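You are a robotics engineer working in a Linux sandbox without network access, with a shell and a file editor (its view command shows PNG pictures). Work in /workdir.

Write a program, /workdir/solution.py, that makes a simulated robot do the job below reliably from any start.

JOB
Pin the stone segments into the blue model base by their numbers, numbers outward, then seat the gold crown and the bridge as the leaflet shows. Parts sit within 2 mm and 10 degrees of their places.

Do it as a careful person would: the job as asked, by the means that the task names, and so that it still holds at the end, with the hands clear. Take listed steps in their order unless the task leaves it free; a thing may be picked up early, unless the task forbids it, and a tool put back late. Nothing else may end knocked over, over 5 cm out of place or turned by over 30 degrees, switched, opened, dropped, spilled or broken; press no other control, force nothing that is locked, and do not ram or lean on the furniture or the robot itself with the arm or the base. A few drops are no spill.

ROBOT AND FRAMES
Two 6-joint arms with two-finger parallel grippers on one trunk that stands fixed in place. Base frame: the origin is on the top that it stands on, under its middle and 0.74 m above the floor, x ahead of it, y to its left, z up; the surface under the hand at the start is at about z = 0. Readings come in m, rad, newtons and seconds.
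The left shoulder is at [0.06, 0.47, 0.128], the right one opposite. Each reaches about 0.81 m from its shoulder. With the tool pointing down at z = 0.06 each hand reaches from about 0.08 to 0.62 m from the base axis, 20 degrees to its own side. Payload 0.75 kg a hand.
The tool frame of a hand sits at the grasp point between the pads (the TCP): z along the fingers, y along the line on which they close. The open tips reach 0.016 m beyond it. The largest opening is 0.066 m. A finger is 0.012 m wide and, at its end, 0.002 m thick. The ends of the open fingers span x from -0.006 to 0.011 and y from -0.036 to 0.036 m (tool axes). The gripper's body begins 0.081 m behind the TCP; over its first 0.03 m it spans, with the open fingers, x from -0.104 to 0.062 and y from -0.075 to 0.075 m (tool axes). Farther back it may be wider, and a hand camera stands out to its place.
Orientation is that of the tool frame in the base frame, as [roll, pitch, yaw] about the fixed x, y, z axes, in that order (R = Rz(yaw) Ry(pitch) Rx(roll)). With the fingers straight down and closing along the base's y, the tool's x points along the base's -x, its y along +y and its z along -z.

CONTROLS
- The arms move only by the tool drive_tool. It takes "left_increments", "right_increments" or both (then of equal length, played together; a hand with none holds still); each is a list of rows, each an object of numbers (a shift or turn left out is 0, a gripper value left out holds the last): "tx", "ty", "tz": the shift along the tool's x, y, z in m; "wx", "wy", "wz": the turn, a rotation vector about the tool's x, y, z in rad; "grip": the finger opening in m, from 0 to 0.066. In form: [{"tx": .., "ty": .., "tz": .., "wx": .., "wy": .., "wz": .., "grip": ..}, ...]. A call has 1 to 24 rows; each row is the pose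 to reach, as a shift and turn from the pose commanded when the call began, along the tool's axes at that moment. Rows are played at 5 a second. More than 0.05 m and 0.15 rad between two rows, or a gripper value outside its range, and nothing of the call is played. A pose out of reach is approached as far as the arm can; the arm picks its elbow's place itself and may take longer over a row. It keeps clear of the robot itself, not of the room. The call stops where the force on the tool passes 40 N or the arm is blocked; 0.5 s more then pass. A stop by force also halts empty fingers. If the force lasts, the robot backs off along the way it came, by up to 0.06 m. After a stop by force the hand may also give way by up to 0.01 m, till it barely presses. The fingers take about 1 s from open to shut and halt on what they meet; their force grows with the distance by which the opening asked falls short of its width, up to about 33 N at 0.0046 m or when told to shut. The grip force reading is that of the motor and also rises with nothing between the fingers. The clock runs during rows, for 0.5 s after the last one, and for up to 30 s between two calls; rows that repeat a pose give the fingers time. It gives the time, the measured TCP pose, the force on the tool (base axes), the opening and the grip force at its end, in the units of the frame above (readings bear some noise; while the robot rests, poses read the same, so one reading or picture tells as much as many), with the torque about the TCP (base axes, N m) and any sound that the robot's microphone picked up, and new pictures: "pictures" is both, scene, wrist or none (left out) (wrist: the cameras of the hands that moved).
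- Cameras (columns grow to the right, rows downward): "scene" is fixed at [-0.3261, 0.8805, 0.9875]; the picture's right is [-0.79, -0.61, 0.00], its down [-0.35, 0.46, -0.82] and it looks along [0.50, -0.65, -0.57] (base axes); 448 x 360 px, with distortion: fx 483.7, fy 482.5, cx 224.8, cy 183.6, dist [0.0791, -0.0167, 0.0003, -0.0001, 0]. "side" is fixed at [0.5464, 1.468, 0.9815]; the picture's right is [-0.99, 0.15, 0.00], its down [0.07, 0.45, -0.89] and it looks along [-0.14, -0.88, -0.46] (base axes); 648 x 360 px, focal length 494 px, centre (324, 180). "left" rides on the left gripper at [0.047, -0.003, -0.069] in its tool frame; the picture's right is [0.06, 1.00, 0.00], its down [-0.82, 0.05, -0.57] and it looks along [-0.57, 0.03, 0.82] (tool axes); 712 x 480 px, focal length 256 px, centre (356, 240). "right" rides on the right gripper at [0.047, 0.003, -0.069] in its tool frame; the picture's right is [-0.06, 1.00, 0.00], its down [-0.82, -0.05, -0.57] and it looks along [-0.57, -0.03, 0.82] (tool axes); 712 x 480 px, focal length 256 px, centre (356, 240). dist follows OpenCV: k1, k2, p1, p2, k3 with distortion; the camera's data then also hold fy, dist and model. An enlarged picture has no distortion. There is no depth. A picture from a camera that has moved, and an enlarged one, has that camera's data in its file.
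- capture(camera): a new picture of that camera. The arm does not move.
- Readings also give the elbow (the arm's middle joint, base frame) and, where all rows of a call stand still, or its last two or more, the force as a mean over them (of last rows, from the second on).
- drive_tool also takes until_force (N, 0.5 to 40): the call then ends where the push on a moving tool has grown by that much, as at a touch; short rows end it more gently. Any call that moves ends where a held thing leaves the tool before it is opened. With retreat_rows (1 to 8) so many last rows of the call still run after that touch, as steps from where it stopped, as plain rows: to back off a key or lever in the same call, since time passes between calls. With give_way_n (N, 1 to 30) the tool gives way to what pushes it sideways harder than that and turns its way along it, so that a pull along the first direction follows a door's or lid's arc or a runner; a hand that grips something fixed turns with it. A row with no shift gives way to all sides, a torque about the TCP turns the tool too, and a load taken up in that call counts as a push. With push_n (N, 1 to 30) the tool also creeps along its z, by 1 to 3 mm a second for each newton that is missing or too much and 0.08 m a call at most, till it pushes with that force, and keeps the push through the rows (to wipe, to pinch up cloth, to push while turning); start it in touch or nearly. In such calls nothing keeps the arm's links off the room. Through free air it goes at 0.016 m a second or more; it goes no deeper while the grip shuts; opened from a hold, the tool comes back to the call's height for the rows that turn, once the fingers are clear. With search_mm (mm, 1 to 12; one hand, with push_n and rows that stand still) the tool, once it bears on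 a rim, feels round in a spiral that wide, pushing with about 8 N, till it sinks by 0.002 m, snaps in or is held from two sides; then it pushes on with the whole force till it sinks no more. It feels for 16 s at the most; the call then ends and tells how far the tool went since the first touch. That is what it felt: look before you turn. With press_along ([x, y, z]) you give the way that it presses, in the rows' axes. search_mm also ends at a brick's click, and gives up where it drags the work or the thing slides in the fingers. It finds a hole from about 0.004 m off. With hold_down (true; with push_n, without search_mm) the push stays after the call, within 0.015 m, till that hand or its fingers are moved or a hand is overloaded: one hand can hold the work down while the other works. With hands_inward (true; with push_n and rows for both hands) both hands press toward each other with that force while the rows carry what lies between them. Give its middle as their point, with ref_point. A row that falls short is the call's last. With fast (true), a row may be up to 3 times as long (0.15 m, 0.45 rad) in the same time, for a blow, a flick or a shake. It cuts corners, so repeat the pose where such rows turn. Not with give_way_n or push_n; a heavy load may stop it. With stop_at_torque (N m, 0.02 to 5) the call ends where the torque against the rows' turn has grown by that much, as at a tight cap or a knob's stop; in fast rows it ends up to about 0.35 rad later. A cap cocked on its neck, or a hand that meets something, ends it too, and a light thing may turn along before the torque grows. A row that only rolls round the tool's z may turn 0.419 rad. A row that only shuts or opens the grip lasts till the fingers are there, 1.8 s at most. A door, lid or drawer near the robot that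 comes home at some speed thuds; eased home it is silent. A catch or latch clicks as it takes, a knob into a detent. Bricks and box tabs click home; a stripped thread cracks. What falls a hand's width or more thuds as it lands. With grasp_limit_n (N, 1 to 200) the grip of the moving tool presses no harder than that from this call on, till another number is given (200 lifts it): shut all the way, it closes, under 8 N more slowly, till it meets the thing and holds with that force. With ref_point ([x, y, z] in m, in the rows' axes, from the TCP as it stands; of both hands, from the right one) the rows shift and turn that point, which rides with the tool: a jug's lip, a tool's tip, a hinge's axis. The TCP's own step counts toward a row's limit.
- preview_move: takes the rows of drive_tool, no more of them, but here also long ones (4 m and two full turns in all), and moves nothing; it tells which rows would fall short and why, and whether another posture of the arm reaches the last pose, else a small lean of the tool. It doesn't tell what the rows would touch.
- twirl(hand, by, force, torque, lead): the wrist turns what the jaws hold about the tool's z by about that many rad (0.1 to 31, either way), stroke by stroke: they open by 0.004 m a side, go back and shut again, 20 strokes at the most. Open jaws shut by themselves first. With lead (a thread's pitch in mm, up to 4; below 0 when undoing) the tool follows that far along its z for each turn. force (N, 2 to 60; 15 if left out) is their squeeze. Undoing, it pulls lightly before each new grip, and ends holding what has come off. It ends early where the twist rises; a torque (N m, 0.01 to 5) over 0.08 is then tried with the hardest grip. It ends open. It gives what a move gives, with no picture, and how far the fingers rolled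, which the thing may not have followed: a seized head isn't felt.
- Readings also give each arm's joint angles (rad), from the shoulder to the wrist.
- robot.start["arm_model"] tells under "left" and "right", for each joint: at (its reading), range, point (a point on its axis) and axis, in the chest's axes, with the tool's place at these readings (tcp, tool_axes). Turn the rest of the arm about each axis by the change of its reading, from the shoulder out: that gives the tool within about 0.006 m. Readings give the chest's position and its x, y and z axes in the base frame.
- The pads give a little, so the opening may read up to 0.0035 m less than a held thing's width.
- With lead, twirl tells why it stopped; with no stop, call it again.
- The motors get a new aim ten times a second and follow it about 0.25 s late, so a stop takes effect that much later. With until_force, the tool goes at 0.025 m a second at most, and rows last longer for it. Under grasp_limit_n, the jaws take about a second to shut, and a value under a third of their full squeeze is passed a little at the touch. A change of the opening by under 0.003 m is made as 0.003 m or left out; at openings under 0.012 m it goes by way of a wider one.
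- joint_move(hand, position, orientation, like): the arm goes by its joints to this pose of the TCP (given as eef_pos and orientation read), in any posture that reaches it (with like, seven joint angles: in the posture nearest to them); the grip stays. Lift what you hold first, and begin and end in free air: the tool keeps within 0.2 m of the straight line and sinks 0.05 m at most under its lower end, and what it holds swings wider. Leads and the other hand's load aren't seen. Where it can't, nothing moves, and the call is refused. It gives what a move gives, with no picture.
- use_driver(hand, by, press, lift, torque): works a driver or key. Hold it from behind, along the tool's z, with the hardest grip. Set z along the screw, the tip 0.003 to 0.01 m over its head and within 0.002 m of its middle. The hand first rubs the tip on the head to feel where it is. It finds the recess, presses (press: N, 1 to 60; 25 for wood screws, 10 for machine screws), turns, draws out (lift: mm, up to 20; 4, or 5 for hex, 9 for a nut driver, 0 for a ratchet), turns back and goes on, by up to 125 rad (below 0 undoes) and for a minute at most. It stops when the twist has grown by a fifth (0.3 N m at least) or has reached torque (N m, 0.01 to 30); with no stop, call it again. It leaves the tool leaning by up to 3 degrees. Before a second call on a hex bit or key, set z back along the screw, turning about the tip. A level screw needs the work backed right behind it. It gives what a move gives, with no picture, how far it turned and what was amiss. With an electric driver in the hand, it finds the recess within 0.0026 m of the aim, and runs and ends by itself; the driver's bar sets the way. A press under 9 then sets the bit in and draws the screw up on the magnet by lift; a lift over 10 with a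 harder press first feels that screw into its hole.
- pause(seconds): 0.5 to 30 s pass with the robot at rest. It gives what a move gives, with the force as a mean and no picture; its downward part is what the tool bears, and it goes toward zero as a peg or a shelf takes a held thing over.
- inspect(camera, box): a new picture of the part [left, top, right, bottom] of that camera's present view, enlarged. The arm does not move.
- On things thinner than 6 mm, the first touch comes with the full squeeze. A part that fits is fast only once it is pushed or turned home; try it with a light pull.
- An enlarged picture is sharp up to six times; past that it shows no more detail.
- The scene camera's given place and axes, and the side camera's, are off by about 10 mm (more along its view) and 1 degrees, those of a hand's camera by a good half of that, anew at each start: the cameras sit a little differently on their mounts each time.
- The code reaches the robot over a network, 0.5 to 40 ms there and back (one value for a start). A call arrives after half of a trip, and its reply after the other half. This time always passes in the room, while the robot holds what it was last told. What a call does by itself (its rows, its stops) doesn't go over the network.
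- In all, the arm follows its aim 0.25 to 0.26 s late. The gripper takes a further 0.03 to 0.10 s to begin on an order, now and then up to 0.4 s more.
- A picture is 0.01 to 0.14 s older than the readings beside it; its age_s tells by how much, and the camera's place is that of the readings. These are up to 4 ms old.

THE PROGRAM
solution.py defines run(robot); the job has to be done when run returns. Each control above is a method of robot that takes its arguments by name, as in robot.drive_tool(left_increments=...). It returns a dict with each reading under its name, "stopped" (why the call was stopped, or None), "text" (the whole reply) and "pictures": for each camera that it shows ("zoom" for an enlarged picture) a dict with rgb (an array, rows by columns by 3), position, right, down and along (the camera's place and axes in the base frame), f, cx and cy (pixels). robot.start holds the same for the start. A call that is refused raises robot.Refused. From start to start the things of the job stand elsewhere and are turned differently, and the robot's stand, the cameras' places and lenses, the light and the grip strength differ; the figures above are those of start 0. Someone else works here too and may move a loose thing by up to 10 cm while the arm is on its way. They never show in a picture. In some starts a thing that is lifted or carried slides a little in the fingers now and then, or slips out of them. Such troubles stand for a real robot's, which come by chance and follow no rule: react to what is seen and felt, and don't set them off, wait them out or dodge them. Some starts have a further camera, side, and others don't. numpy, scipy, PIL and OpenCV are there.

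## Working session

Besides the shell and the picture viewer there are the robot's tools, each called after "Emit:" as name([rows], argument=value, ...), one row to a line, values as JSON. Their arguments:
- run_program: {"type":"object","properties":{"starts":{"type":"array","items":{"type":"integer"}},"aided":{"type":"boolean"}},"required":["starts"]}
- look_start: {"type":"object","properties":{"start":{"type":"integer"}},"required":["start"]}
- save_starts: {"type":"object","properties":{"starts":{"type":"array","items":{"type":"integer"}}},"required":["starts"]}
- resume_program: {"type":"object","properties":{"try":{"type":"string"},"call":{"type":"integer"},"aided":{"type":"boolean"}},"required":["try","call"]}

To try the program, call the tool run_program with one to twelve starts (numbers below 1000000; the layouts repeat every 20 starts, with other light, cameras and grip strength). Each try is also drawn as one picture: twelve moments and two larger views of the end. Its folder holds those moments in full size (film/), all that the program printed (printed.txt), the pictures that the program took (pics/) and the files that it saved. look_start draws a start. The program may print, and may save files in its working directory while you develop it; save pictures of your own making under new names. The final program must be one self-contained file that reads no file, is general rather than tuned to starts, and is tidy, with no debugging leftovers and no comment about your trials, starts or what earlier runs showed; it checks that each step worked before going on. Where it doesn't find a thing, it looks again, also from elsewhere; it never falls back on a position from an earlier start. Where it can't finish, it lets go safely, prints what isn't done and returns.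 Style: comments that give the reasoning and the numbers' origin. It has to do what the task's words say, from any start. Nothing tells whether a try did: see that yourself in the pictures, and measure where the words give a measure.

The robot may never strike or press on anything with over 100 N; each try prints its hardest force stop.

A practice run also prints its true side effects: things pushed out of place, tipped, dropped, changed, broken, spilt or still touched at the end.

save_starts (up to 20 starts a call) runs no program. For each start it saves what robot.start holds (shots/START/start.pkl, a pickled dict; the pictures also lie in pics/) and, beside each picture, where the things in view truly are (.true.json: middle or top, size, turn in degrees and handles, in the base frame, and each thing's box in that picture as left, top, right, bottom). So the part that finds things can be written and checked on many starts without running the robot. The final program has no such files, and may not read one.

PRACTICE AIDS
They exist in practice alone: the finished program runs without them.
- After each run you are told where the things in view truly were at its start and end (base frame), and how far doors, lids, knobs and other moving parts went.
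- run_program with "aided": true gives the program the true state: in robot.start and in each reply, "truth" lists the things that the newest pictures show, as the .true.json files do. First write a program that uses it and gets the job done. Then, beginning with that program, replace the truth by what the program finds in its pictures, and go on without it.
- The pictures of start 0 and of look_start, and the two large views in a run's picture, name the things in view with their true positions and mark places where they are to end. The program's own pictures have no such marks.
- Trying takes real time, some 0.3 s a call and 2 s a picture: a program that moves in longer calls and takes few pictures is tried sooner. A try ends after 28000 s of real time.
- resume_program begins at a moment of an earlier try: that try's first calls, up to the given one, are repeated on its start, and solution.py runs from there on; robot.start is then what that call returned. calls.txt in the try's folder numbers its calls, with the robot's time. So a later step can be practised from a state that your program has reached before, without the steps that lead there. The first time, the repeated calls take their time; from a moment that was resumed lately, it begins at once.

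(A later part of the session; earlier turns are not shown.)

```bash
cd /workdir/dev; cat src/c_solids.py src/d_models.py src/d_parts.py src/d_robot_model.py; cat x8.py xdev.py y1.py y3.py build.py
```

```text
# ---------------------------------------------------------------------------
# Solid models: what the camera's edges are matched with
# ---------------------------------------------------------------------------

class Loft:
    """A solid skinned over rings of corners (rings x corners x 3, in mm).

    Faces that meet at more than `crease` show an edge; else only the outline shows.
    `trust` weighs its edges in a fit: low where the model is only a likeness.
    """

    def __init__(self, rings, paint, crease=20 * DEG, trust=1.0, spacing=0.7):
        rings = np.asarray(rings, float) * MM
        self.paint, self.trust = paint, trust
        self.corners = rings.reshape(-1, 3)
        hull = ConvexHull(self.corners)
        self.outer_corners = self.corners[hull.vertices]
        self.planes = np.unique(hull.equations.round(6), axis=0)

        beside = np.roll(rings, -1, axis=1)
        sides = unit(np.cross(beside[1:] - rings[:-1], rings[1:] - beside[:-1]))
        caps = unit(np.cross(rings, beside).sum(1))
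        faces = np.concatenate([np.broadcast_to(-caps[0], (1,) + sides.shape[1:]), sides,
                                np.broadcast_to(caps[-1], (1,) + sides.shape[1:])])
        faces = faces * np.sign(caps[0] @ (rings[-1] - rings[0]).mean(0))
        pairs = [(rings, beside, faces[:-1], faces[1:]),
                 (rings[:-1], rings[1:], np.roll(faces[1:-1], 1, axis=1), faces[1:-1])]
        start, end, one, other = (np.concatenate([p[i].reshape(-1, 3) for p in pairs]) for i in range(4))
        sharp = (one * other).sum(1) < np.cos(crease)
        self.samples = edge_samples(start, end, one, other, sharp, spacing * MM)


def edge_samples(start, end, one, other, sharp, spacing):
    """Rows of point, direction, the two faces' normals and sharpness, evenly along edges."""
    counts = np.maximum(np.round(np.linalg.norm(end - start, axis=1) / spacing), 1).astype(int)
    edge = np.repeat(np.arange(len(start)), counts)
    along = np.concatenate([(np.arange(n) + 0.5) / n for n in counts])[:, None]
    points = start[edge] + along * (end - start)[edge]
    return np.column_stack([points, unit(end - start)[edge], one[edge], other[edge], sharp[edge]])


class Shape:
    """A rigid thing: lofts, and outlines (mm) that are cut into its upper faces."""

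    def __init__(self, lofts, outlines=()):
        self.lofts = lofts
        blocks = [loft.samples for loft in lofts]
        for outline in np.asarray(outlines, float) * MM:
            up = np.tile([0.0, 0.0, 1.0], (len(outline), 1))
            blocks.append(edge_samples(outline, np.roll(outline, -1, axis=0), up, up, np.ones(len(up)), 0.7 * MM))
        samples = np.concatenate(blocks)
        self.points, self.directions, self.one, self.other = np.split(samples[:, :12], 4, axis=1)
        self.sharp = samples[:, 12] > 0
        self.owner = np.concatenate([np.full(len(b), i if i < len(lofts) else 0) for i, b in enumerate(blocks)])
        self.trust = np.array([loft.trust for loft in lofts])[self.owner]
        corners = np.concatenate([loft.outer_corners for loft in lofts])
        self.hull = ConvexHull(corners)
        self.corners = corners[self.hull.vertices]
        self.middle = (corners.min(0) + corners.max(0)) / 2
        self.radius = np.linalg.norm(corners - self.middle, axis=1).max()

    def shown_edges(self, eye):
        """The samples that show from a point in its own axes, and the way across each edge."""
        sight = eye - self.points
        front_one, front_other = (self.one * sight).sum(1) > 0, (self.other * sight).sum(1) > 0
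        shown = np.flatnonzero((front_one != front_other) | (self.sharp & front_one))
        for index, loft in enumerate(self.lofts):
            shown = shown[(self.owner[shown] == index) | ~hidden_by(loft, eye, self.points[shown], -0.05 * MM)]
        across = np.where(self.sharp[shown, None], np.cross(self.directions[shown], sight[shown]),
                          self.one[shown] + self.other[shown])
        return shown, unit(across)


def hidden_by(loft, eye, points, margin):
    """Which points the loft's hull, grown by a margin, hides from the eye."""
    at_eye = loft.planes[:, :3] @ eye + loft.planes[:, 3] - margin
    rate = (points - eye) @ loft.planes[:, :3].T
    crossing = -at_eye / np.where(rate == 0, 1e-12, rate)
    enters = np.where(rate < 0, crossing, 0).max(1)
    return enters < np.where(rate >= 0, crossing, 1).min(1).clip(max=1)


def rectangle(length, width, z):
    return [(length / 2 * i, width / 2 * j, z) for i, j in ((1, 1), (-1, 1), (-1, -1), (1, -1))]


def rounded(length, width, corner, z):
    """A ring like a rectangle with its corners cut."""
    half = [(length / 2, width / 2 - corner), (length / 2 - corner, width / 2),
            (corner - length / 2, width / 2), (-length / 2, width / 2 - corner)]
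    return [(side * x, side * y, z) for side in (1, -1) for x, y in half]


def box(x, y, z, paint="black", spacing=8.0):
    """The box that spans the ranges x, y and z (mm)."""
    return Loft([[(x[i], y[j], level) for i, j in ((1, 1), (0, 1), (0, 0), (1, 0))] for level in z], paint, spacing=spacing)


def circle(radius, z, x=0.0, y=0.0, corners=12):
    """A ring of corners that encloses a circle."""
    angles = np.arange(corners) * 2 * np.pi / corners
    radius = radius / np.cos(np.pi / corners)
    return np.column_stack([x + radius * np.cos(angles), y + radius * np.sin(angles), np.full(corners, z)])


@dataclass(eq=False)
class Thing:
    """A shape in its place, and how far the arm is to stay from it."""
    shape: Shape
    pose: np.ndarray
    margin: float = 3 * MM

    @property
    def middle(self):
        return carry(self.pose, self.shape.middle)

    def distances(self, points, reach):
        """How far points lie outside of it (a little less by its corners), up to `reach`."""
        found = np.full(len(points), reach)
        near = np.flatnonzero(((points - self.middle) ** 2).sum(1) < (self.shape.radius + reach) ** 2)
        if len(near):
            local = carry(inverse(self.pose), points[near])
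            for loft in self.shape.lofts:
                found[near] = np.minimum(found[near], (local @ loft.planes[:, :3].T + loft.planes[:, 3]).max(1))
        return found


def clearances(points, things, reach=15 * MM):
    """The room (up to `reach`) between each point and the nearest thing, beyond that thing's margin."""
    flat = points.reshape(-1, 3)
    low, high, found = flat.min(0), flat.max(0), np.full(len(flat), reach)
    for thing in things:
        if np.linalg.norm(thing.middle - np.clip(thing.middle, low, high)) < thing.shape.radius + reach + thing.margin:
            found = np.minimum(found, thing.distances(flat, reach + thing.margin) - thing.margin)
    return found.reshape(points.shape[:-1])


BASE_TOP = 30 * MM
SLOT_SIZE = (3.3, 7.54)
# The middle (mm) of each of the base's slots 1 to 9, and the way outward there (degrees).
SLOT_PLACES = [(-26.87, 18.13, -175.9), (-25.63, 7.94, -169.3), (-20.51, -7.27, -152.9),
               (-7.88, -19.97, -111.9), (6.93, -20.33, -70.9), (18.27, -11.12, -33.6),
               (23.21, -1.04, -19.8), (25.54, 7.52, -11.1), (26.84, 17.72, -4.3)]
# A segment's axes: the origin where the pin leaves the stone, y outward, z up to the teeth.
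SLOTS = {number: shift(x * MM, y * MM, 0) @ turn("z", (angle - 90) * DEG)
         for number, (x, y, angle) in enumerate(SLOT_PLACES, 1)}
HALF_OUTLINE = [(11.11, -39.26), (29.25, -29.19), (44.39, -1.93), (44.39, 30.32), (37.35, 35.39)]
BASE_OUTLINE = HALF_OUTLINE + [(-x, y) for x, y in reversed(HALF_OUTLINE)]


def slot_outline(pose):
    return carry(pose, np.array(rectangle(*SLOT_SIZE, 0)) * MM) / MM


BLUE_BLOCK = Shape([Loft([[(x, y, z) for x, y in BASE_OUTLINE] for z in (-14, 0)], "blue", spacing=1.5)])
BASE_FACE = Shape([Loft([[(x, y, z) for x, y in BASE_OUTLINE] for z in (-0.05, 0)], "blue", spacing=1.5)],
                  [slot_outline(pose) for pose in SLOTS.values()])
# With the dark disc under it, and the three studs on that.
BASE = Shape(BLUE_BLOCK.lofts + [Loft([circle(56, z, corners=16) for z in (-30, -14)], "dark", spacing=50)] +
             [Loft([circle(3.5, z, x, y, 6) for z in (-14, -9)], "white", spacing=50) for x, y in ((0, 39), (-42, -18), (42, -18))])

RACK_TOP, RACK_PITCH = 18 * MM, 34 * MM


class Rack(Shape):
    """A white bar with a row of slots; its origin is the middle of its top."""

    def __init__(self, count):
        self.length = count * RACK_PITCH + 4 * MM
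        self.slots = [shift((i - (count - 1) / 2) * RACK_PITCH, 0, 0) for i in range(count)]
        super().__init__([Loft([rounded(self.length / MM, 40, 3, z) for z in (-RACK_TOP / MM, 0)], "white",
                               crease=50 * DEG, spacing=1.5)], [slot_outline(pose) for pose in self.slots])


RACKS = [Rack(4), Rack(5)]
STAND_TOP = 10 * MM


# ---------------------------------------------------------------------------
# The parts (mm and degrees), fitted to close pictures of each from several sides
# ---------------------------------------------------------------------------

# Half of the stone's cross-section, as (y, z): under teeth, under a stump, and in the gap.
PROFILE = [(8.1, 0.0), (8.1, 11.05), (5.35, 17.0)]
DIE_PROFILE = [(8.1, 0.0), (8.1, 11.1), (5.3, 16.2)]
GAP_PROFILE = [(8.1, 0.0), (8.1, 11.1), (3.6, 15.4)]
# The pin's sections: thickness, width and z.
PIN = [(2.8, 6.9, 0.0), (2.8, 6.9, -7.0), (1.2, 4.1, -11.05)]
# Kinds of tooth: half length, half width, height, how square each side view is, and the plan.
TEETH = {"molar": (4.5, 5.1, 6.7, 5.8, 4.8, 3.5), "premolar": (3.1, 4.3, 6.85, 4.7, 4.5, 2.6),
         "canine": (3.45, 3.7, 8.1, 2.85, 1.4, 2.25), "central": (3.65, 3.1, 7.9, 8.0, 0.9, 2.85),
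         "lateral": (2.8, 3.1, 7.9, 7.5, 0.9, 2.8)}
# The stumps' sections: length, width and z.
STUMPS = {"large": [(5.55, 6.3, 16.2), (3.95, 4.7, 20.35)], "small": [(4.15, 5.15, 16.2), (2.7, 3.8, 20.3)]}
# Each segment's two cut faces (x, y and turn), and what stands on it (kind, x, y and turn).
CUTS = {1: ((-4.4, -0.05, 2.4), (4.45, 0.0, -1.4)), 2: ((-4.8, -0.15, 4.6), (4.85, -0.15, -4.3)),
        3: ((-10.05, -1.4, 19.8), (10.3, -1.1, -11.5)), 4: ((-6.95, -1.2, 20.7), (7.0, -1.2, -20.4)),
        5: ((-6.95, -1.25, 20.9), (7.0, -1.2, -20.1)), 6: ((-6.8, -0.75, 10.4), (6.8, -0.75, -15.6)),
        7: ((-3.4, -0.1, 4.4), (3.45, -0.1, -3.9)), 8: ((-4.4, -0.1, 3.2), (4.45, -0.15, -5.0)),
        9: ((-4.85, -0.05, 1.8), (4.85, -0.1, -2.9))}
TOPS = {1: [("molar", 0.0, 0.0, 0.0)], 2: [("large", 0.0, 0.0, 0.0)],
        3: [("premolar", 7.35, -0.55, -8.0), ("premolar", 0.45, -0.1, -1.0), ("canine", -6.85, -0.7, 11.0)],
        4: [("lateral", 4.2, -0.45, -12.0), ("central", -3.35, -0.3, 10.0)],
        5: [("central", 3.35, -0.3, -10.0), ("lateral", -4.2, -0.45, 12.0)],
        6: [("canine", 3.55, -0.15, -6.0), ("premolar", -3.75, -0.3, 6.0)],
        7: [("small", 0.0, 0.0, 0.0)], 8: [], 9: [("large", 0.0, 0.0, 0.0)]}
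# The crown and the bridge's three teeth: sections (half length, half width, z) from the rim up.
MOLAR_CAP = [(4.55, 4.8, 0.0), (4.95, 5.35, 3.5), (4.8, 5.1, 5.65), (4.35, 4.4, 7.2), (2.7, 2.8, 7.9)]
CAPS = {2: MOLAR_CAP, 9: MOLAR_CAP,
        7: [(3.15, 3.95, 0.0), (3.35, 4.45, 3.6), (3.3, 4.15, 5.65), (2.9, 3.6, 7.1), (1.8, 3.0, 7.9)],
        8: [(4.2, 4.75, 0.0), (4.55, 5.35, 3.5), (4.5, 5.0, 5.75), (4.0, 4.35, 7.3), (2.5, 2.7, 7.9)]}
# The stand: its plate's length, width and thickness, how high the posts reach, their
# lengths and widths, and where (x, y and turn) the crown and the bridge sit.
PLATE = (100.5, 40.1, 9.7, 22.0)
POSTS = {2: (8.0, 8.75), 7: (6.1, 7.8), 9: (8.0, 8.75)}
SEATS = {"crown": (28.2, 0.0, 0.0), "bridge": (-20.2, 0.0, 0.0)}


def placed(rings, x, y, angle):
    return carry(shift(x, y, 0) @ turn("z", angle * DEG), np.reshape(rings, (-1, 3))).reshape(np.shape(rings))


def oval(length, width, squareness, z):
    angles = (np.arange(16) + 0.5) * np.pi / 8
    ring = np.column_stack([np.cos(angles), np.sin(angles)])
    ring /= (abs(ring) ** squareness).sum(1, keepdims=True) ** (1 / squareness)
    return np.column_stack([ring * (length, width), np.full(16, z)])


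def stone_body(profile, cuts):
    """The cross-section, swept in an arc from one cut face through the pin's axis to the other."""
    ring = [(0, y, z) for y, z in profile] + [(0, -y, z) for y, z in reversed(profile)]
    arc = np.polyfit((-1, 0, 1), (cuts[0], (0, 0, 0), cuts[1]), 2)
    return Loft([placed(ring, *np.polyval(arc, along)) for along in np.linspace(-1, 1, 5)], "stone")


def top_piece(kind, x, y, angle):
    if kind in STUMPS:
        return Loft(placed([rounded(length, width, 0.5, z) for length, width, z in STUMPS[kind]], x, y, angle),
                    "red", crease=60 * DEG, trust=0.7)
    length, width, height, square_x, square_y, plan = TEETH[kind]
    rings = [oval(length * np.sqrt(1 - (0.98 * share) ** square_x), width * np.sqrt(1 - (0.98 * share) ** square_y),
                  plan, PROFILE[2][1] + share * height) for share in (0, 0.3, 0.55, 0.75, 0.9, 1)]
    return Loft(placed(rings, x, y, angle), "stone", crease=np.pi, trust=0.4, spacing=1.2)


def segment_shape(number):
    return Shape([stone_body(GAP_PROFILE if number == 8 else DIE_PROFILE if number in (2, 7, 9) else PROFILE, CUTS[number]),
                  Loft([rectangle(*section) for section in PIN], "brass", crease=15 * DEG)] +
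                 [top_piece(*top) for top in TOPS[number]])


# Each cap covers the segments with these numbers, and has the axes of the middle one.
COVERS = {"crown": (2,), "bridge": (7, 8, 9)}


def over_segment(name, number, rings):
    """Rings that are given over a segment, in the axes of the cap that covers it."""
    covered = COVERS[name]
    pose = inverse(SLOTS[covered[len(covered) // 2]]) @ SLOTS[number]
    return placed(rings, *pose[:2, 3] / MM, heading(pose) / DEG)


def cap_shape(name):
    return Shape([Loft(over_segment(name, number, [oval(length, width, 3.2, z) for length, width, z in CAPS[number]]),
                       "gold" if name == "crown" else "white", crease=np.pi) for number in COVERS[name]])


def stand_shape():
    length, width, top, post_top = PLATE
    posts = [placed(over_segment(name, number, [rectangle(*POSTS[number], z) for z in (top, post_top)]), *SEATS[name])
             for name in COVERS for number in COVERS[name] if number in POSTS]
    return Shape([Loft([rounded(length, width, 2.5, z) for z in (1, top)], "dark", crease=50 * DEG, spacing=1.5)] +
                 [Loft(rings, "black") for rings in posts])


SEGMENTS = {number: segment_shape(number) for number in CUTS}
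PARTS = {**SEGMENTS, **{name: cap_shape(name) for name in COVERS}}
STAND = stand_shape()
ON_STAND = {name: shift(x * MM, y * MM, PLATE[3] * MM) @ turn("z", angle * DEG) for name, (x, y, angle) in SEATS.items()}
ON_BASE = {**SLOTS, "crown": SLOTS[2] @ shift(0, 0, DIE_PROFILE[2][1] * MM), "bridge": SLOTS[8] @ shift(0, 0, DIE_PROFILE[2][1] * MM)}

# The numbers on the outer faces, in squares of half a millimetre, centred 5.6 mm above the foot.
DIGIT_ROWS = """
    ....++.... ...+##+... ...+##+... .....+++.. .++#####+. ....+++... .########. ...+##+... ...+##+...
    ..+###+... .+######+. ..######+. ....+###.. .#######+. ..+#####.. .########. .+######+. .+######..
    .#####+... .###..###. .###..###. ....####.. .##+...... .+##+.##+. ......+##. .###..###. .###.+##+.
    .#..##+... .##...+##. .##...+##. ...+#+##.. .##+...... .##+...+.. ......##+. .##+..+##. .##...+##.
    ....##+... ......+##. ......+##. ...##.##.. .##++++... .##....... .....+##.. .##+..+##. .##...+##.
    ....##+... ......##+. ....+###.. ..##..##.. .#######.. .##+####.. .....##... ..######.. .##+..+##.
    ....##+... ....+###.. ....###+.. .+#+..##.. .###++###. .###++###. ....##+... ..+#####.. .###++###.
    ....##+... ...+###... .....+###. .##...##.. .++...+##. .##+..+##. ...+##.... .##+..+##. ..####+##.
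    ....##+... ..+##+.... .......##. +##+####++ .......##+ .##....##. ...###.... +##....##+ ...++..##.
    ....##+... .+##+..... .+#....##+ ########## .++....##+ .##+..+##. ...##+.... +##....##+ ..+...+##.
    ....##+... .###...... .###..+##. ......##+. .##+..###. .###..###. ...##..... .##+..+##. .###.+##+.
    .########. +########+ .+######+. ......##.. .+######+. ..######+. ..+##..... .+######+. .+######..
    .++++++++. .########. ..++##++.. ......##.. ..++##+... ...+##+... ..+++..... ...+##+... ...+#++...
""".split()
DIGITS = {number: np.array([[".+#".index(mark) for mark in row] for row in DIGIT_ROWS[number - 1::9]], np.float32)
          for number in SEGMENTS}


# ---------------------------------------------------------------------------
# The robot's own shapes (mm), measured in the hand cameras' pictures
# ---------------------------------------------------------------------------

WIDE_OPEN = 66 * MM
FINGER_TIP = np.array([3.8, 0, 15.3]) * MM      # the middle of the tips' edge, in the tool's axes
# Sections of a finger: z, least and greatest x, inner and outer face beyond half the opening.
FINGER_SECTIONS = [(15.3, -1.26, 8.86, 0.0, 1.56), (-12, -10.8, 14.3, 2.9, 13.6),
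                   (-54, -30, 32, 5.0, 28), (-75, -30, 32, 5.0, 28)]
HAND_BODY = [box((-25, 25), (-76, 76), (-105, -75)),        # the fingers' rail
             box((47, 69), (-10, 14), (-89, -67)),          # the camera
             box((-110, -25), (-23, 23), (-150, -103)),     # the housing opposite
             box((-35, 45), (-35, 35), (-200, -105))]       # the gripper's motor


def finger_rings(opening, side, sections):
    return [[(x, side * (opening / MM / 2 + y), z) for x, y in ((low, inner), (high, inner), (high, outer), (low, outer))]
            for z, low, high, inner, outer in sections]


@lru_cache(maxsize=None)
def fingers(opening):
    """The fingers' ends, whose outline shows where the camera sits."""
    shape = Shape([Loft(finger_rings(opening, side, FINGER_SECTIONS[:2]), "black", crease=np.pi, spacing=1.0)
                   for side in (-1, 1)])
    # Where the model is cut off, the real fingers go on.
    shape.trust = shape.trust * (shape.points[:, 2] > (FINGER_SECTIONS[1][0] + 0.5) * MM)
    return shape


@lru_cache(maxsize=None)
def hand_shape(opening):
    return Shape([Loft(finger_rings(opening, side, FINGER_SECTIONS[:3]), "black", spacing=50) for side in (-1, 1)])


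@lru_cache(maxsize=None)
def hand_points(opening):
    """Points all over the hand, closest together at the fingertips."""
    levels = [16.3, 13.5, 10, 7, 4, 0, -4, -8, -12, -18, -25, -33, -42, -54, -66]
    # The fingers' stated width and length are a millimetre more all round than their outline shows.
    table = np.array(FINGER_SECTIONS[::-1]) + (1, -1, 1, 0, 0)
    sections = np.column_stack([np.interp(levels, table[:, 0], column) for column in table.T])
    rings = np.concatenate([finger_rings(opening, side, sections) for side in (-1, 1)]) * MM
    between = (rings + np.roll(rings, 1, axis=1)) / 2
    return np.concatenate([rings.reshape(-1, 3), between.reshape(-1, 3)] +
                          [part for loft in HAND_BODY for part in (loft.corners, loft.samples[:, :3])])


def allowance(points):
    """How much of the usual margin each point of the hand may use up: the tips are placed most exactly."""
    return 2.3 * MM * np.clip(1 - (FINGER_TIP[2] - points[:, 2]) / (50 * MM), 0, 1)


LINK_RADIUS = 45 * MM
FOOT_RADIUS = 108 * MM
# The margins are those from which preview_move lets the hand pass.
OWN_PARTS = [
    Thing(Shape([Loft([circle(FOOT_RADIUS / MM - 3, z, corners=16) for z in (0, 22)], "black", spacing=50)]),
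          shift(*SHOULDER[:2], 0), 7 * MM),
    Thing(Shape([Loft([circle(60, 0), circle(55, 175)], "black", spacing=50)]), shift(*SHOULDER[:2], 0), 22 * MM),
    Thing(Shape([Loft([circle(46, 0), circle(46, 45)], "black", spacing=50),
                 Loft([circle(36, 45), circle(32, 110), circle(32, 600, x=-150)], "black", spacing=50)]),
          np.eye(4), 4 * MM)]
def run(robot):
    robot=Tap(robot); park_left_arm(robot); J=Job(robot); A=J.arm; rng=np.random.default_rng(int(abs(robot.start['right_eef_pos'][0])*1e5))
    def resync(aim):
        T=link_poses(aim)[3]; t0=DEV['time']; r0=A.reading
        A.note(robot.joint_move(hand='right',position=T[:3,3].tolist(),orientation=Rotation.from_matrix(T[:3,:3]).as_euler('xyz').tolist(),like=A.reply['right_joint angles']))
        A.aim=aim; dev('JM %.1fs'%(DEV['time']-t0),'moved',(A.reading-r0)*1000,'aim-read',(aim-A.reading)*1000,A.reply['stopped'],[l for l in A.reply['text'].split('\n') if not l.startswith(('left_','right_','chest','time'))])
    resync(A.aim)
    J.scout.locate_base()
    for k in range(10):
        J.mover.travel(shift(rng.uniform(.2,.33),rng.uniform(-.35,-.05),.16)@turn('z',rng.uniform(-1.5,2.5))@turn('y',rng.uniform(-.3,.3))@FINGERS_DOWN)
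        m=DEV['moves'][-1]; dev('eq',(m['end']-m['path'][-1])*1000)
        if k in (4,7): resync(A.aim)
    dev(A.learnt.ravel()*1000)
    J.mover.travel(link_poses(HUB_JOINTS)[3]); out=[]
    J.scene.leaflets=[]
    while len(out)<260:
        q=np.array([rng.uniform(-.6,2.2),rng.uniform(-.9,.3),rng.uniform(2.3,2.95),rng.uniform(-1.9,1.9),rng.uniform(.3,2.1),rng.uniform(-2.97,2.97)]); T=link_poses(q)[3]
        if T[2,2]>-.5 or not .0<T[2,3]<.1 or J.mover.room(q)<-0.004: continue
        up=joints_for(shift(*(unit(T[:3,3]-SHOULDER)*(1,1,0)*.05),)@shift(0,0,.02)@T)
        if not within_limits(up): continue
        path=np.vstack([np.linspace(A.aim,up,15)[1:],np.linspace(up,q,11)[1:]])
        out.append((path,robot.preview_move(right_increments=as_rows(inverse(link_poses(A.aim)[3])@link_poses(path)[3],A.grip))['text']))
    DEV['oracle']=out; finish()
import pickle, time, traceback
np.set_printoptions(precision=2, suppress=True, linewidth=200)
DEV=dict(lines=[],pics=[],fits=[],calls=0,time=0,truth={},truths=[])
def fmt(T): return '(%.1f %.1f %.1f | %.1f %.1f %.1f)'%(*(T[:3,3]*1000),*Rotation.from_matrix(T[:3,:3]).as_euler('xyz',degrees=True))
def dev(*a): DEV['lines'].append('%4d %4.0fs p%d '%(DEV['calls'],DEV['time'],len(DEV['pics'])-1)+' '.join(map(str,a)))
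def shape_name(s):
    for k,v in [*PARTS.items(),('base',BASE_FACE),('BASE',BASE),('rack0',RACKS[0]),('rack1',RACKS[1]),('stand',STAND),('spot',SPOT)]:
        if v is s: return k
    return 'hand'
def devfit(picture,shape,prior,fit,blockers):
    DEV['fits'].append(dict(pic=len(DEV['pics'])-1,shape=shape_name(shape),prior=(prior.pose,prior.cov),fit=(fit.pose,fit.cov,fit.match,fit.count),blockers=[(shape_name(b.shape),b.pose) for b in blockers]))
    dev('    fit',shape_name(shape),'m%.2f n%d'%(fit.match,fit.count),fmt(inverse(prior.pose)@fit.pose))
_look=Arm.look
def look(self,points=None):
    p=_look(self,points)
    DEV['pics'].append(dict(jpg=cv2.imencode('.jpg',p.raw,[1,96,cv2.IMWRITE_JPEG_SAMPLING_FACTOR,cv2.IMWRITE_JPEG_SAMPLING_FACTOR_444])[1],f=p.f,cx=p.centre[0]+.5,cy=p.centre[1]+.5,reading=p.reading,opening=p.opening,pose=p.pose,hand=p.hand,call=DEV['calls']))
    return p
Arm.look=look
class Tap:
    def __init__(s,R): s.R=R; s.start=R.start; s.take(R.start)
    def take(s,r):
        DEV['time']=r.get('time_s',DEV['time'])
        if r.get('truth'): DEV['truths'].append((DEV['calls'],r['truth']))
        if r.get('sound') or r.get('sounds'): dev('SOUND',r.get('sound') or r.get('sounds'))
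        return r
    def __getattr__(s,n):
        def call(**k):
            DEV['calls']+=1
            if DEV['calls']>DEV.get('limit',1e9): raise RuntimeError('limit')
            return s.take(getattr(s.R,n)(**k))
        return call
def save(scout):
    A=scout.arm; S=scout.scene
    DEV.update(given=A.given_camera,camera=A.camera,offsets=A.offsets,tint=scout.tint,wall=S.wall,free=S.free,things=[(shape_name(t.shape),t.pose,t.shape.corners) for t in S.things])
    pickle.dump(DEV,open('log.pkl','wb')); open('dev.txt','w').write('\n'.join(DEV['lines'])+'\n')
import io, base64, zlib
def known_objects():
    K={('s',k):v for k,v in [*PARTS.items(),('base',BASE_FACE),('BASE',BASE),('rack0',RACKS[0]),('rack1',RACKS[1]),('stand',STAND),('spot',SPOT)]}
    K.update({('c',c.__name__):c for c in (Scout,Handler,Mover,Arm,Scene,Part,Thing,Fit,Shape,Loft,Place,Picture)}); 
    if 'Job' in globals(): K['c','Job']=Job
    return K
def snapshot(obj,tag):
    ids={id(v):k for k,v in known_objects().items()}
    class P(pickle.Pickler):
        def persistent_id(s,o):
            if isinstance(o,Tap): return ('robot',0)
            if isinstance(o,ConvexHull): return ('none',0)
            if isinstance(o,np.ndarray) and o.dtype==np.uint8 and o.size>100000: return ('img',o.shape)
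            return ids.get(id(o))
    b=io.BytesIO(); P(b).dump(obj); DEV.setdefault('snaps',{})[DEV['calls']]=(tag,zlib.compress(b.getvalue())); dev('SNAP',tag)
def restore(text,robot):
    K=known_objects()
    class U(pickle.Unpickler):
        def persistent_load(s,k): return robot if k[0]=='robot' else None if k[0]=='none' else np.zeros(k[1],np.uint8) if k[0]=='img' else K[k]
    return U(io.BytesIO(zlib.decompress(base64.b64decode(text)))).load()
_follow=Arm.follow
def follow(self,legs,pace=0.04,learn=True):
    r0,a0,l0=self.reading,self.aim,self.learnt.copy()
    try: _follow(self,legs,pace,learn)
    finally: DEV.setdefault('moves',[]).append(dict(call=DEV['calls'],start=r0,aim0=a0,path=np.vstack(legs)-self.offsets,end=self.reading,aim=self.aim,learnt=l0,learn=learn,pace=pace,force=self.reply['right_ft_force'],grip=self.grip))
Arm.follow=follow
_run=run
_init=Job.__init__
def init(self,robot): _init(self,robot); DEV['job']=self
Job.__init__=init
_print=print
def print(*a): pass
def finish():
    J=DEV.pop('job'); save(J.scout); _print(len(J.checked),'checked;',sum('TROUBLE' in l for l in DEV['lines']),'troubles')
def run(robot):
    try: _run(Tap(robot))
    except Exception: dev(traceback.format_exc()[-700:])
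    finally: finish()
def run(robot):
    robot=Tap(robot); J=restore(SNAP,robot); DEV['calls']=SNAP_CALL; DEV['job']=J
    try:
        if 'HOOK' in globals(): HOOK(J)
        J.work(); J.withdraw()
    except Exception: dev(traceback.format_exc()[-700:])
    finally: finish()
import sys,glob,os,re
d=os.path.dirname(os.path.abspath(__file__))
src=''.join(open(f).read() for f in sorted(glob.glob(d+'/src/*.py')))
open(d+'/lib.py','w').write(src+'\ndef dev(*a): print(*a)\ndef devfit(*a): pass\ndef snapshot(*a): pass\n')
if len(sys.argv)>1:
    if sys.argv[1]=='final': src=''.join(l for l in src.splitlines(True) if not l.rstrip().endswith('# dev'))
    extra=''.join('\n\n'+open(f).read() for f in sys.argv[1:] if f!='final')
    open(d+'/../solution.py','w').write(src+extra)
```

```bash
cd /workdir/dev; cat src/e_vision.py src/f_colours.py src/i_calibration.py
```

```text
# ---------------------------------------------------------------------------
# Pictures, and fitting a model's edges to them
# ---------------------------------------------------------------------------

class Picture:
    """A picture of the hand camera and the camera's pose (x right, y down, z along)."""

    def __init__(self, data, pose):
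        self.raw = data["rgb"]  # dev
        self.rgb = cv2.GaussianBlur(data["rgb"].astype(np.float32), (0, 0), 0.8)
        self.size = np.array(self.rgb.shape[1::-1])
        self.f, self.centre = data["f"], np.array([data["cx"], data["cy"]]) - 0.5
        self.pose = pose

    @property
    def eye(self):
        return self.pose[:3, 3]

    def pixels(self, points):
        local = (points - self.eye) @ self.pose[:3, :3]
        return self.centre + self.f * local[..., :2] / np.maximum(local[..., 2:], 1e-3)

    def rays(self, pixels):
        flat = (np.asarray(pixels, float) - self.centre) / self.f
        return np.concatenate([flat, np.ones_like(flat[..., :1])], -1) @ self.pose[:3, :3].T

    def at_height(self, pixels, height):
        rays = self.rays(pixels)
        return self.eye + rays * (height - self.eye[2]) / np.minimum(rays[..., 2:], -1e-3)

    def scale_at(self, point):
        """Pixels per metre at a point."""
        return self.f / ((point - self.eye) @ self.pose[:3, 2])

    def holds(self, pixels, border=0):
        return ((pixels >= border) & (pixels <= self.size - 1 - border)).all(-1)


def sample(image, pixels):
    pixels = pixels.astype(np.float32)
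    return cv2.remap(image, pixels[..., 0], pixels[..., 1], cv2.INTER_LINEAR, borderMode=cv2.BORDER_REPLICATE)


def spread(distance, angle):
    """A pose's covariance from standard deviations (each one number, or one per axis)."""
    return np.diag(np.concatenate([np.broadcast_to(distance, 3), np.broadcast_to(angle, 3)]) ** 2)


@dataclass
class Fit:
    """A pose with its covariance; `match` is the share of the model's edges that were found."""
    pose: np.ndarray
    cov: np.ndarray
    match: float = 0.0
    count: int = 0


def hidden(picture, points, blockers):
    """Which points lie behind, or within half a millimetre of, any of some Things."""
    behind = np.zeros(len(points), bool)
    for blocker in blockers:
        back = inverse(blocker.pose)
        for loft in blocker.shape.lofts:
            behind |= hidden_by(loft, carry(back, picture.eye), carry(back, points), 0.5 * MM)
    return behind


class EdgeSearch:
    """The colour steps in a picture across the edges that a shape shows in a pose."""

    def __init__(self, picture, shape, pose, blockers):
        shown, across = shape.shown_edges(carry(inverse(pose), picture.eye))
        points = carry(pose, shape.points[shown])
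        keep = picture.holds(picture.pixels(points), 3) & ~hidden(picture, points, blockers)
        self.picture, self.shown = picture, shown[keep]
        self.local, self.trust = shape.points[self.shown], shape.trust[self.shown]
        self.pixels = picture.pixels(points[keep])
        sight = unit(points[keep] - picture.eye)
        across = across[keep] @ pose[:3, :3].T
        across -= sight * (across * sight).sum(1, keepdims=True)
        self.normals = unit((across @ picture.pose[:3, :3])[:, :2])

    def scan(self, reach):
        """Finds the steps within so many pixels of each sample."""
        steps = np.arange(-reach - 2, reach + 3.0)
        line = self.pixels[:, None] + steps[:, None] * self.normals[:, None]
        along = (self.normals[:, ::-1] * (1, -1))[:, None]
        colour = sum(sample(self.picture.rgb, line + k * along) for k in (-2, 0, 2)) / 3
        slope = np.linalg.norm(colour[:, 2:] - colour[:, :-2], axis=2)
        before, here, after = slope[:, :-2], slope[:, 1:-1], slope[:, 2:]
        # A step counts in full from about a tenth of the brightness on; 2 grey levels are grain.
        contrast = np.maximum(here - 2, 0) / (colour[:, 2:-2].mean(2) + 15)
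        self.strength = np.where((here >= before) & (here > after), contrast / (contrast + 0.08), 0)
        self.offsets = steps[2:-2] + np.clip(0.5 * (before - after) / np.minimum(before - 2 * here + after, -1e-6), -1, 1)

    def motion(self, pose):
        """How far each sample lies across its edge in a pose, and the Jacobian of that."""
        picture = self.picture
        points = carry(pose, self.local)
        pixels = picture.pixels(points)
        depth = (points - picture.eye) @ picture.pose[:3, 2]
        inward = -(self.normals * (pixels - picture.centre)).sum(1)
        pull = np.column_stack([picture.f * self.normals, inward]) / depth[:, None] @ picture.pose[:3, :3].T
        return ((pixels - self.pixels) * self.normals).sum(1), np.hstack([pull, np.cross(points - pose[:3, 3], pull)])

    def nearest(self, moved, width):
        """For each sample, the way to the best step about so many pixels off, and its weight."""
        miss = self.offsets - moved[:, None]
        worth = self.strength * np.exp(-0.5 * (miss / width) ** 2)
        best = worth.argmax(1)
        rows = np.arange(len(best))
        return miss[rows, best], worth[rows, best]

    def contrasts(self, pose, slides):
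        """How strong the steps are within 0.6 mm of the samples (0 to 1), for each of some shifts of the pose."""
        pixels = self.picture.pixels(carry(pose, self.local) + slides[:, None])
        across = 0.6 * MM * self.picture.scale_at(pose[:3, 3]) * self.normals
        one, other = (sample(self.picture.rgb, pixels + side * across) for side in (1, -1))
        contrast = np.linalg.norm(one - other, axis=2) / ((one + other).mean(2) / 2 + 15)
        return contrast / (contrast + 0.15) @ self.trust / self.trust.sum()

    def best_slide(self, reach):
        """The shift in the picture that lays the most samples on steps."""
        blur = max(1.0, reach / 12)
        worth = cv2.GaussianBlur(self.strength.astype(np.float32), (0, 0), blur, sigmaY=0.01)
        grid = np.arange(-reach, reach + 0.1, blur)
        slides = np.array([s for s in product(grid, grid) if np.hypot(*s) <= reach])
        column = np.round(slides @ self.normals.T).astype(int) + reach
        total = worth[np.arange(len(worth)), column] @ self.trust
        return slides[np.argmax(total * np.exp(-0.15 * (slides ** 2).sum(1) / reach ** 2))]


def fit_edges(picture, shape, prior, blockers=(), start=None, width=None):
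    """The likeliest pose of a shape, given a prior Fit and the edges in a picture.

    Blockers are the Things that may stand in front of it. The search begins at `start`
    and so many pixels wide, if these are given; else as the prior tells.
    """
    pose = prior.pose if start is None else start
    knowledge = np.linalg.inv(prior.cov)
    scale = picture.scale_at(pose[:3, 3])
    # Edges are found to half a pixel, and the models hold to about 0.08 mm.
    noise = np.hypot(0.5, 0.08 * MM * scale)
    cov = prior.cov
    for _ in range(3):
        search = EdgeSearch(picture, shape, pose, blockers)
        if len(search.shown) < 12:
            return Fit(prior.pose, prior.cov)
        moved, jacobian = search.motion(pose)
        if width is None:
            doubt = np.sqrt(np.einsum("ni,ij,nj->n", jacobian, cov, jacobian)).mean()
            width = np.clip(doubt, 2 * noise, 30)
            if start is None and doubt > 3 * noise:
                reach = int(min(3 * doubt, 90))
                search.scan(reach)
                slide = picture.pose[:3, :2] @ search.best_slide(reach) / scale
                pose = nudged(pose, np.r_[slide, 0, 0, 0])
                width = max(0.35 * width, 2 * noise)
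                continue
        search.scan(int(3 * width + 2))
        for _ in range(7):
            moved, jacobian = search.motion(pose)
            miss, worth = search.nearest(moved, width)
            # Neighbouring samples share their errors, so a whole outline counts as about 40.
            weight = worth * search.trust / np.hypot(noise, 0.3 * width) ** 2 * min(0.3, 80 / len(miss))
            cov = np.linalg.inv(knowledge + jacobian.T @ (weight[:, None] * jacobian))
            pose = nudged(pose, cov @ (jacobian.T @ (weight * miss) + knowledge @ step_between(pose, prior.pose)))
            width = max(0.8 * width, 1.5 * noise)
    worth = search.nearest(search.motion(pose)[0], 1.5 * noise)[1]
    return Fit(pose, cov, np.average(np.minimum(worth / 0.4, 1), weights=search.trust), len(worth))


# ---------------------------------------------------------------------------
# Colours, told apart by their tint against the table's, which cancels the light's cast
# ---------------------------------------------------------------------------

def tints(rgb):
    """The logarithms of red over green and of blue over green."""
    logs = np.log(rgb + 4)
    return np.stack([logs[..., 0] - logs[..., 1], logs[..., 2] - logs[..., 1]], -1)


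def outline_mask(picture, points, grow=0):
    """The pixels within the convex outline of points."""
    mask = np.zeros(picture.size[::-1], np.uint8)
    outline = cv2.convexHull(np.clip(picture.pixels(points) * 8, -1e5, 1e5).round().astype(np.int32))
    cv2.fillConvexPoly(mask, outline, 1, shift=3)
    if grow:
        cv2.polylines(mask, [outline], True, 1, int(2 * grow), shift=3)
    return mask > 0


def regions(mask, least=1):
    """The pixels (column, row) of each connected region of a mask, the largest first."""
    count, labels, stats, _ = cv2.connectedComponentsWithStats(mask.astype(np.uint8))
    found = []
    for label in sorted(range(1, count), key=lambda i: -stats[i, 4]):
        left, top, width, height, area = stats[label]
        if area >= least:
            found.append(np.argwhere(labels[top:top + height, left:left + width] == label)[:, ::-1] + (left, top))
    return found


def all_pixels(picture):
    return np.stack(np.meshgrid(*map(np.arange, picture.size)), -1)


def opened(mask, size=3):
    return cv2.morphologyEx(mask.astype(np.uint8), cv2.MORPH_OPEN, np.ones((size, size), np.uint8)) > 0


def hand_mask(picture):
    """The pixels that the fingers and their load cover, with a wide rim."""
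    mask = np.zeros(picture.size[::-1], bool)
    for corners in [loft.corners for loft in hand_shape(round(picture.opening, 3)).lofts] + [picture.load]:
        if len(corners):
            mask |= outline_mask(picture, carry(picture.hand, corners), 3 * MM * picture.f / 0.1)
    if picture.opening < 55 * MM:
        # Then the knuckles show on both sides, from about 30 degrees off the fingers' direction on.
        rays = picture.rays(all_pixels(picture)) @ picture.hand[:3, :3]
        mask |= (-rays[..., 0] > 0.55 * rays[..., 2]) & (abs(rays[..., 1]) > 0.25 * rays[..., 2])
    return mask


def table_tint(picture):
    """The middle tint of the table, which fills most of the ground in front of the robot."""
    ground = picture.at_height(all_pixels(picture), 0)
    near = (abs(ground[..., :2] - (0.25, -0.25)) < (0.13, 0.25)).all(-1) & ~hand_mask(picture)
    return np.median(tints(picture.rgb[near]), axis=0)


class Colours:
    """A picture's pixels by kind.

    Against the table, grey and white are tinted about (0.12, 0.05), the stone (0.35, -0.38),
    brass (0.25, -0.65), gold (0.3, -1.1), porcelain (0.17, -0.1), the stumps (0.9, 0) and the base (-0.15, 0.25).
    """

    def __init__(self, picture, tint):
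        self.picture = picture
        red, blue = self.red, self.blueness = np.moveaxis(tints(picture.rgb) - tint, -1, 0)
        self.free = ~hand_mask(picture)
        self.bright = picture.rgb.max(2)
        greenish = self.free & (np.hypot(red + 0.03, blue + 0.01) < 0.095)
        self.level = np.percentile(self.bright[greenish], 70) if greenish.sum() > 500 else np.median(self.bright)
        self.table = greenish & (self.bright > 0.3 * self.level)
        self.warm = (red - blue > 0.36) & (self.bright > 0.15 * self.level)
        self.porcelain = (np.hypot(red - 0.18, blue + 0.12) < 0.1) & (self.bright > 0.6 * self.level)
        self.blue = self.free & (blue - red > 0.25) & (red < -0.03) & (self.bright > 0.3 * self.level)
        grey = self.free & ~self.table & (np.hypot(red - 0.13, blue - 0.03) < 0.17)
        self.pale = grey & (self.bright > 0.85 * self.level)
        self.dark = grey & ~self.pale


# ---------------------------------------------------------------------------
# Calibration: where the camera and the fingers truly are
# ---------------------------------------------------------------------------

def whitened(step, cov):
    return np.linalg.solve(np.linalg.cholesky(cov), step)


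def seen_from(pose, fit):
    """A fit in the axes of a pose."""
    back = inverse(pose)
    spin = np.kron(np.eye(2), back[:3, :3])
    return Fit(back @ fit.pose, spin @ fit.cov @ spin.T, fit.match, fit.count)


def calibrate(arm, finger_views, base_views, base):
    """Finds the joints' offsets, the camera's mount and the base's pose.

    The views are Fits in the camera's axes, those of the base with the joints' readings.
    Constant offsets explain the readings' errors to about 0.3 mm and 0.15 degrees.
    Returns the base's pose and each view's misfit.
    """
    def unpack(x):
        return np.r_[0, x[:5]], nudged(arm.given_camera, x[5:11]), shift(*x[11:13], BASE_TOP) @ turn("z", x[13])

    def misfits(x):
        offsets, camera, place = unpack(x)
        # The stated errors: joints some degrees in all, the camera about 6 mm and 0.6 degrees.
        rows = [x[:5] / (2 * DEG), x[5:8] / (5 * MM), x[8:11] / (0.5 * DEG)]
        rows += [whitened(step_between(inverse(camera), fit.pose), fit.cov + spread(0.15 * MM, 0.1 * DEG))
                 for fit in finger_views]
        rows += [whitened(step_between(inverse(link_poses(reading + offsets)[3] @ camera) @ place, fit.pose),
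                          fit.cov + spread(0.3 * MM, 0.15 * DEG)) for reading, fit in base_views]
        return np.concatenate(rows)

    guess = np.r_[arm.offsets[1:], step_between(arm.given_camera, arm.camera), base[:2, 3], heading(base)]
    found = least_squares(misfits, guess, x_scale=0.003, loss="soft_l1", f_scale=2.0)
    arm.offsets, arm.camera, base = unpack(found.x)
    return base, np.linalg.norm(found.fun[11 + 6 * len(finger_views):].reshape(-1, 6), axis=1)


def find_fingers(arm):
    """The hand's pose in the camera's axes, from the fingers' outline; None if it is not clear."""
    shape = fingers(round(arm.opening, 4))
    tips = shape.corners[shape.corners[:, 2] > 0]
    picture = arm.look(carry(arm.pose, np.concatenate([tips + (x, y, 0) for x, y in product((-0.032, 0.018), (-0.025, 0.025))])))
    picture.pose = arm.camera
    dark = (picture.rgb.max(2) < 0.45 * np.percentile(picture.rgb.max(2), 70)).astype(np.float32)
    # The camera may sit a centimetre off, so the search starts where the fingers cover most that is dark.
    starts = [shift(x, y, z) for x, y in product(np.arange(-16, 16.1, 1.6) * MM, repeat=2) for z in (-5 * MM, 0, 5 * MM)]
    rim = EdgeSearch(picture, shape, np.eye(4), ())
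    inward = -rim.normals * 1.2 * MM * picture.scale_at(FINGER_TIP)
    pixels = np.array([picture.pixels(carry(start, rim.local)) for start in starts])
    cover = (sample(dark, pixels + inward) - sample(dark, pixels - inward)) @ rim.trust
    start = starts[np.argmax(cover)]
    fit = fit_edges(picture, shape, Fit(start, spread((2 * MM, 1.5 * MM, 4 * MM), 0.5 * DEG)))
    fit = fit_edges(picture, shape, Fit(fit.pose, spread(6 * MM, 2 * DEG)), start=fit.pose, width=3)
    return seen_from(picture.pose, fit) if fit.match > 0.75 else None
```

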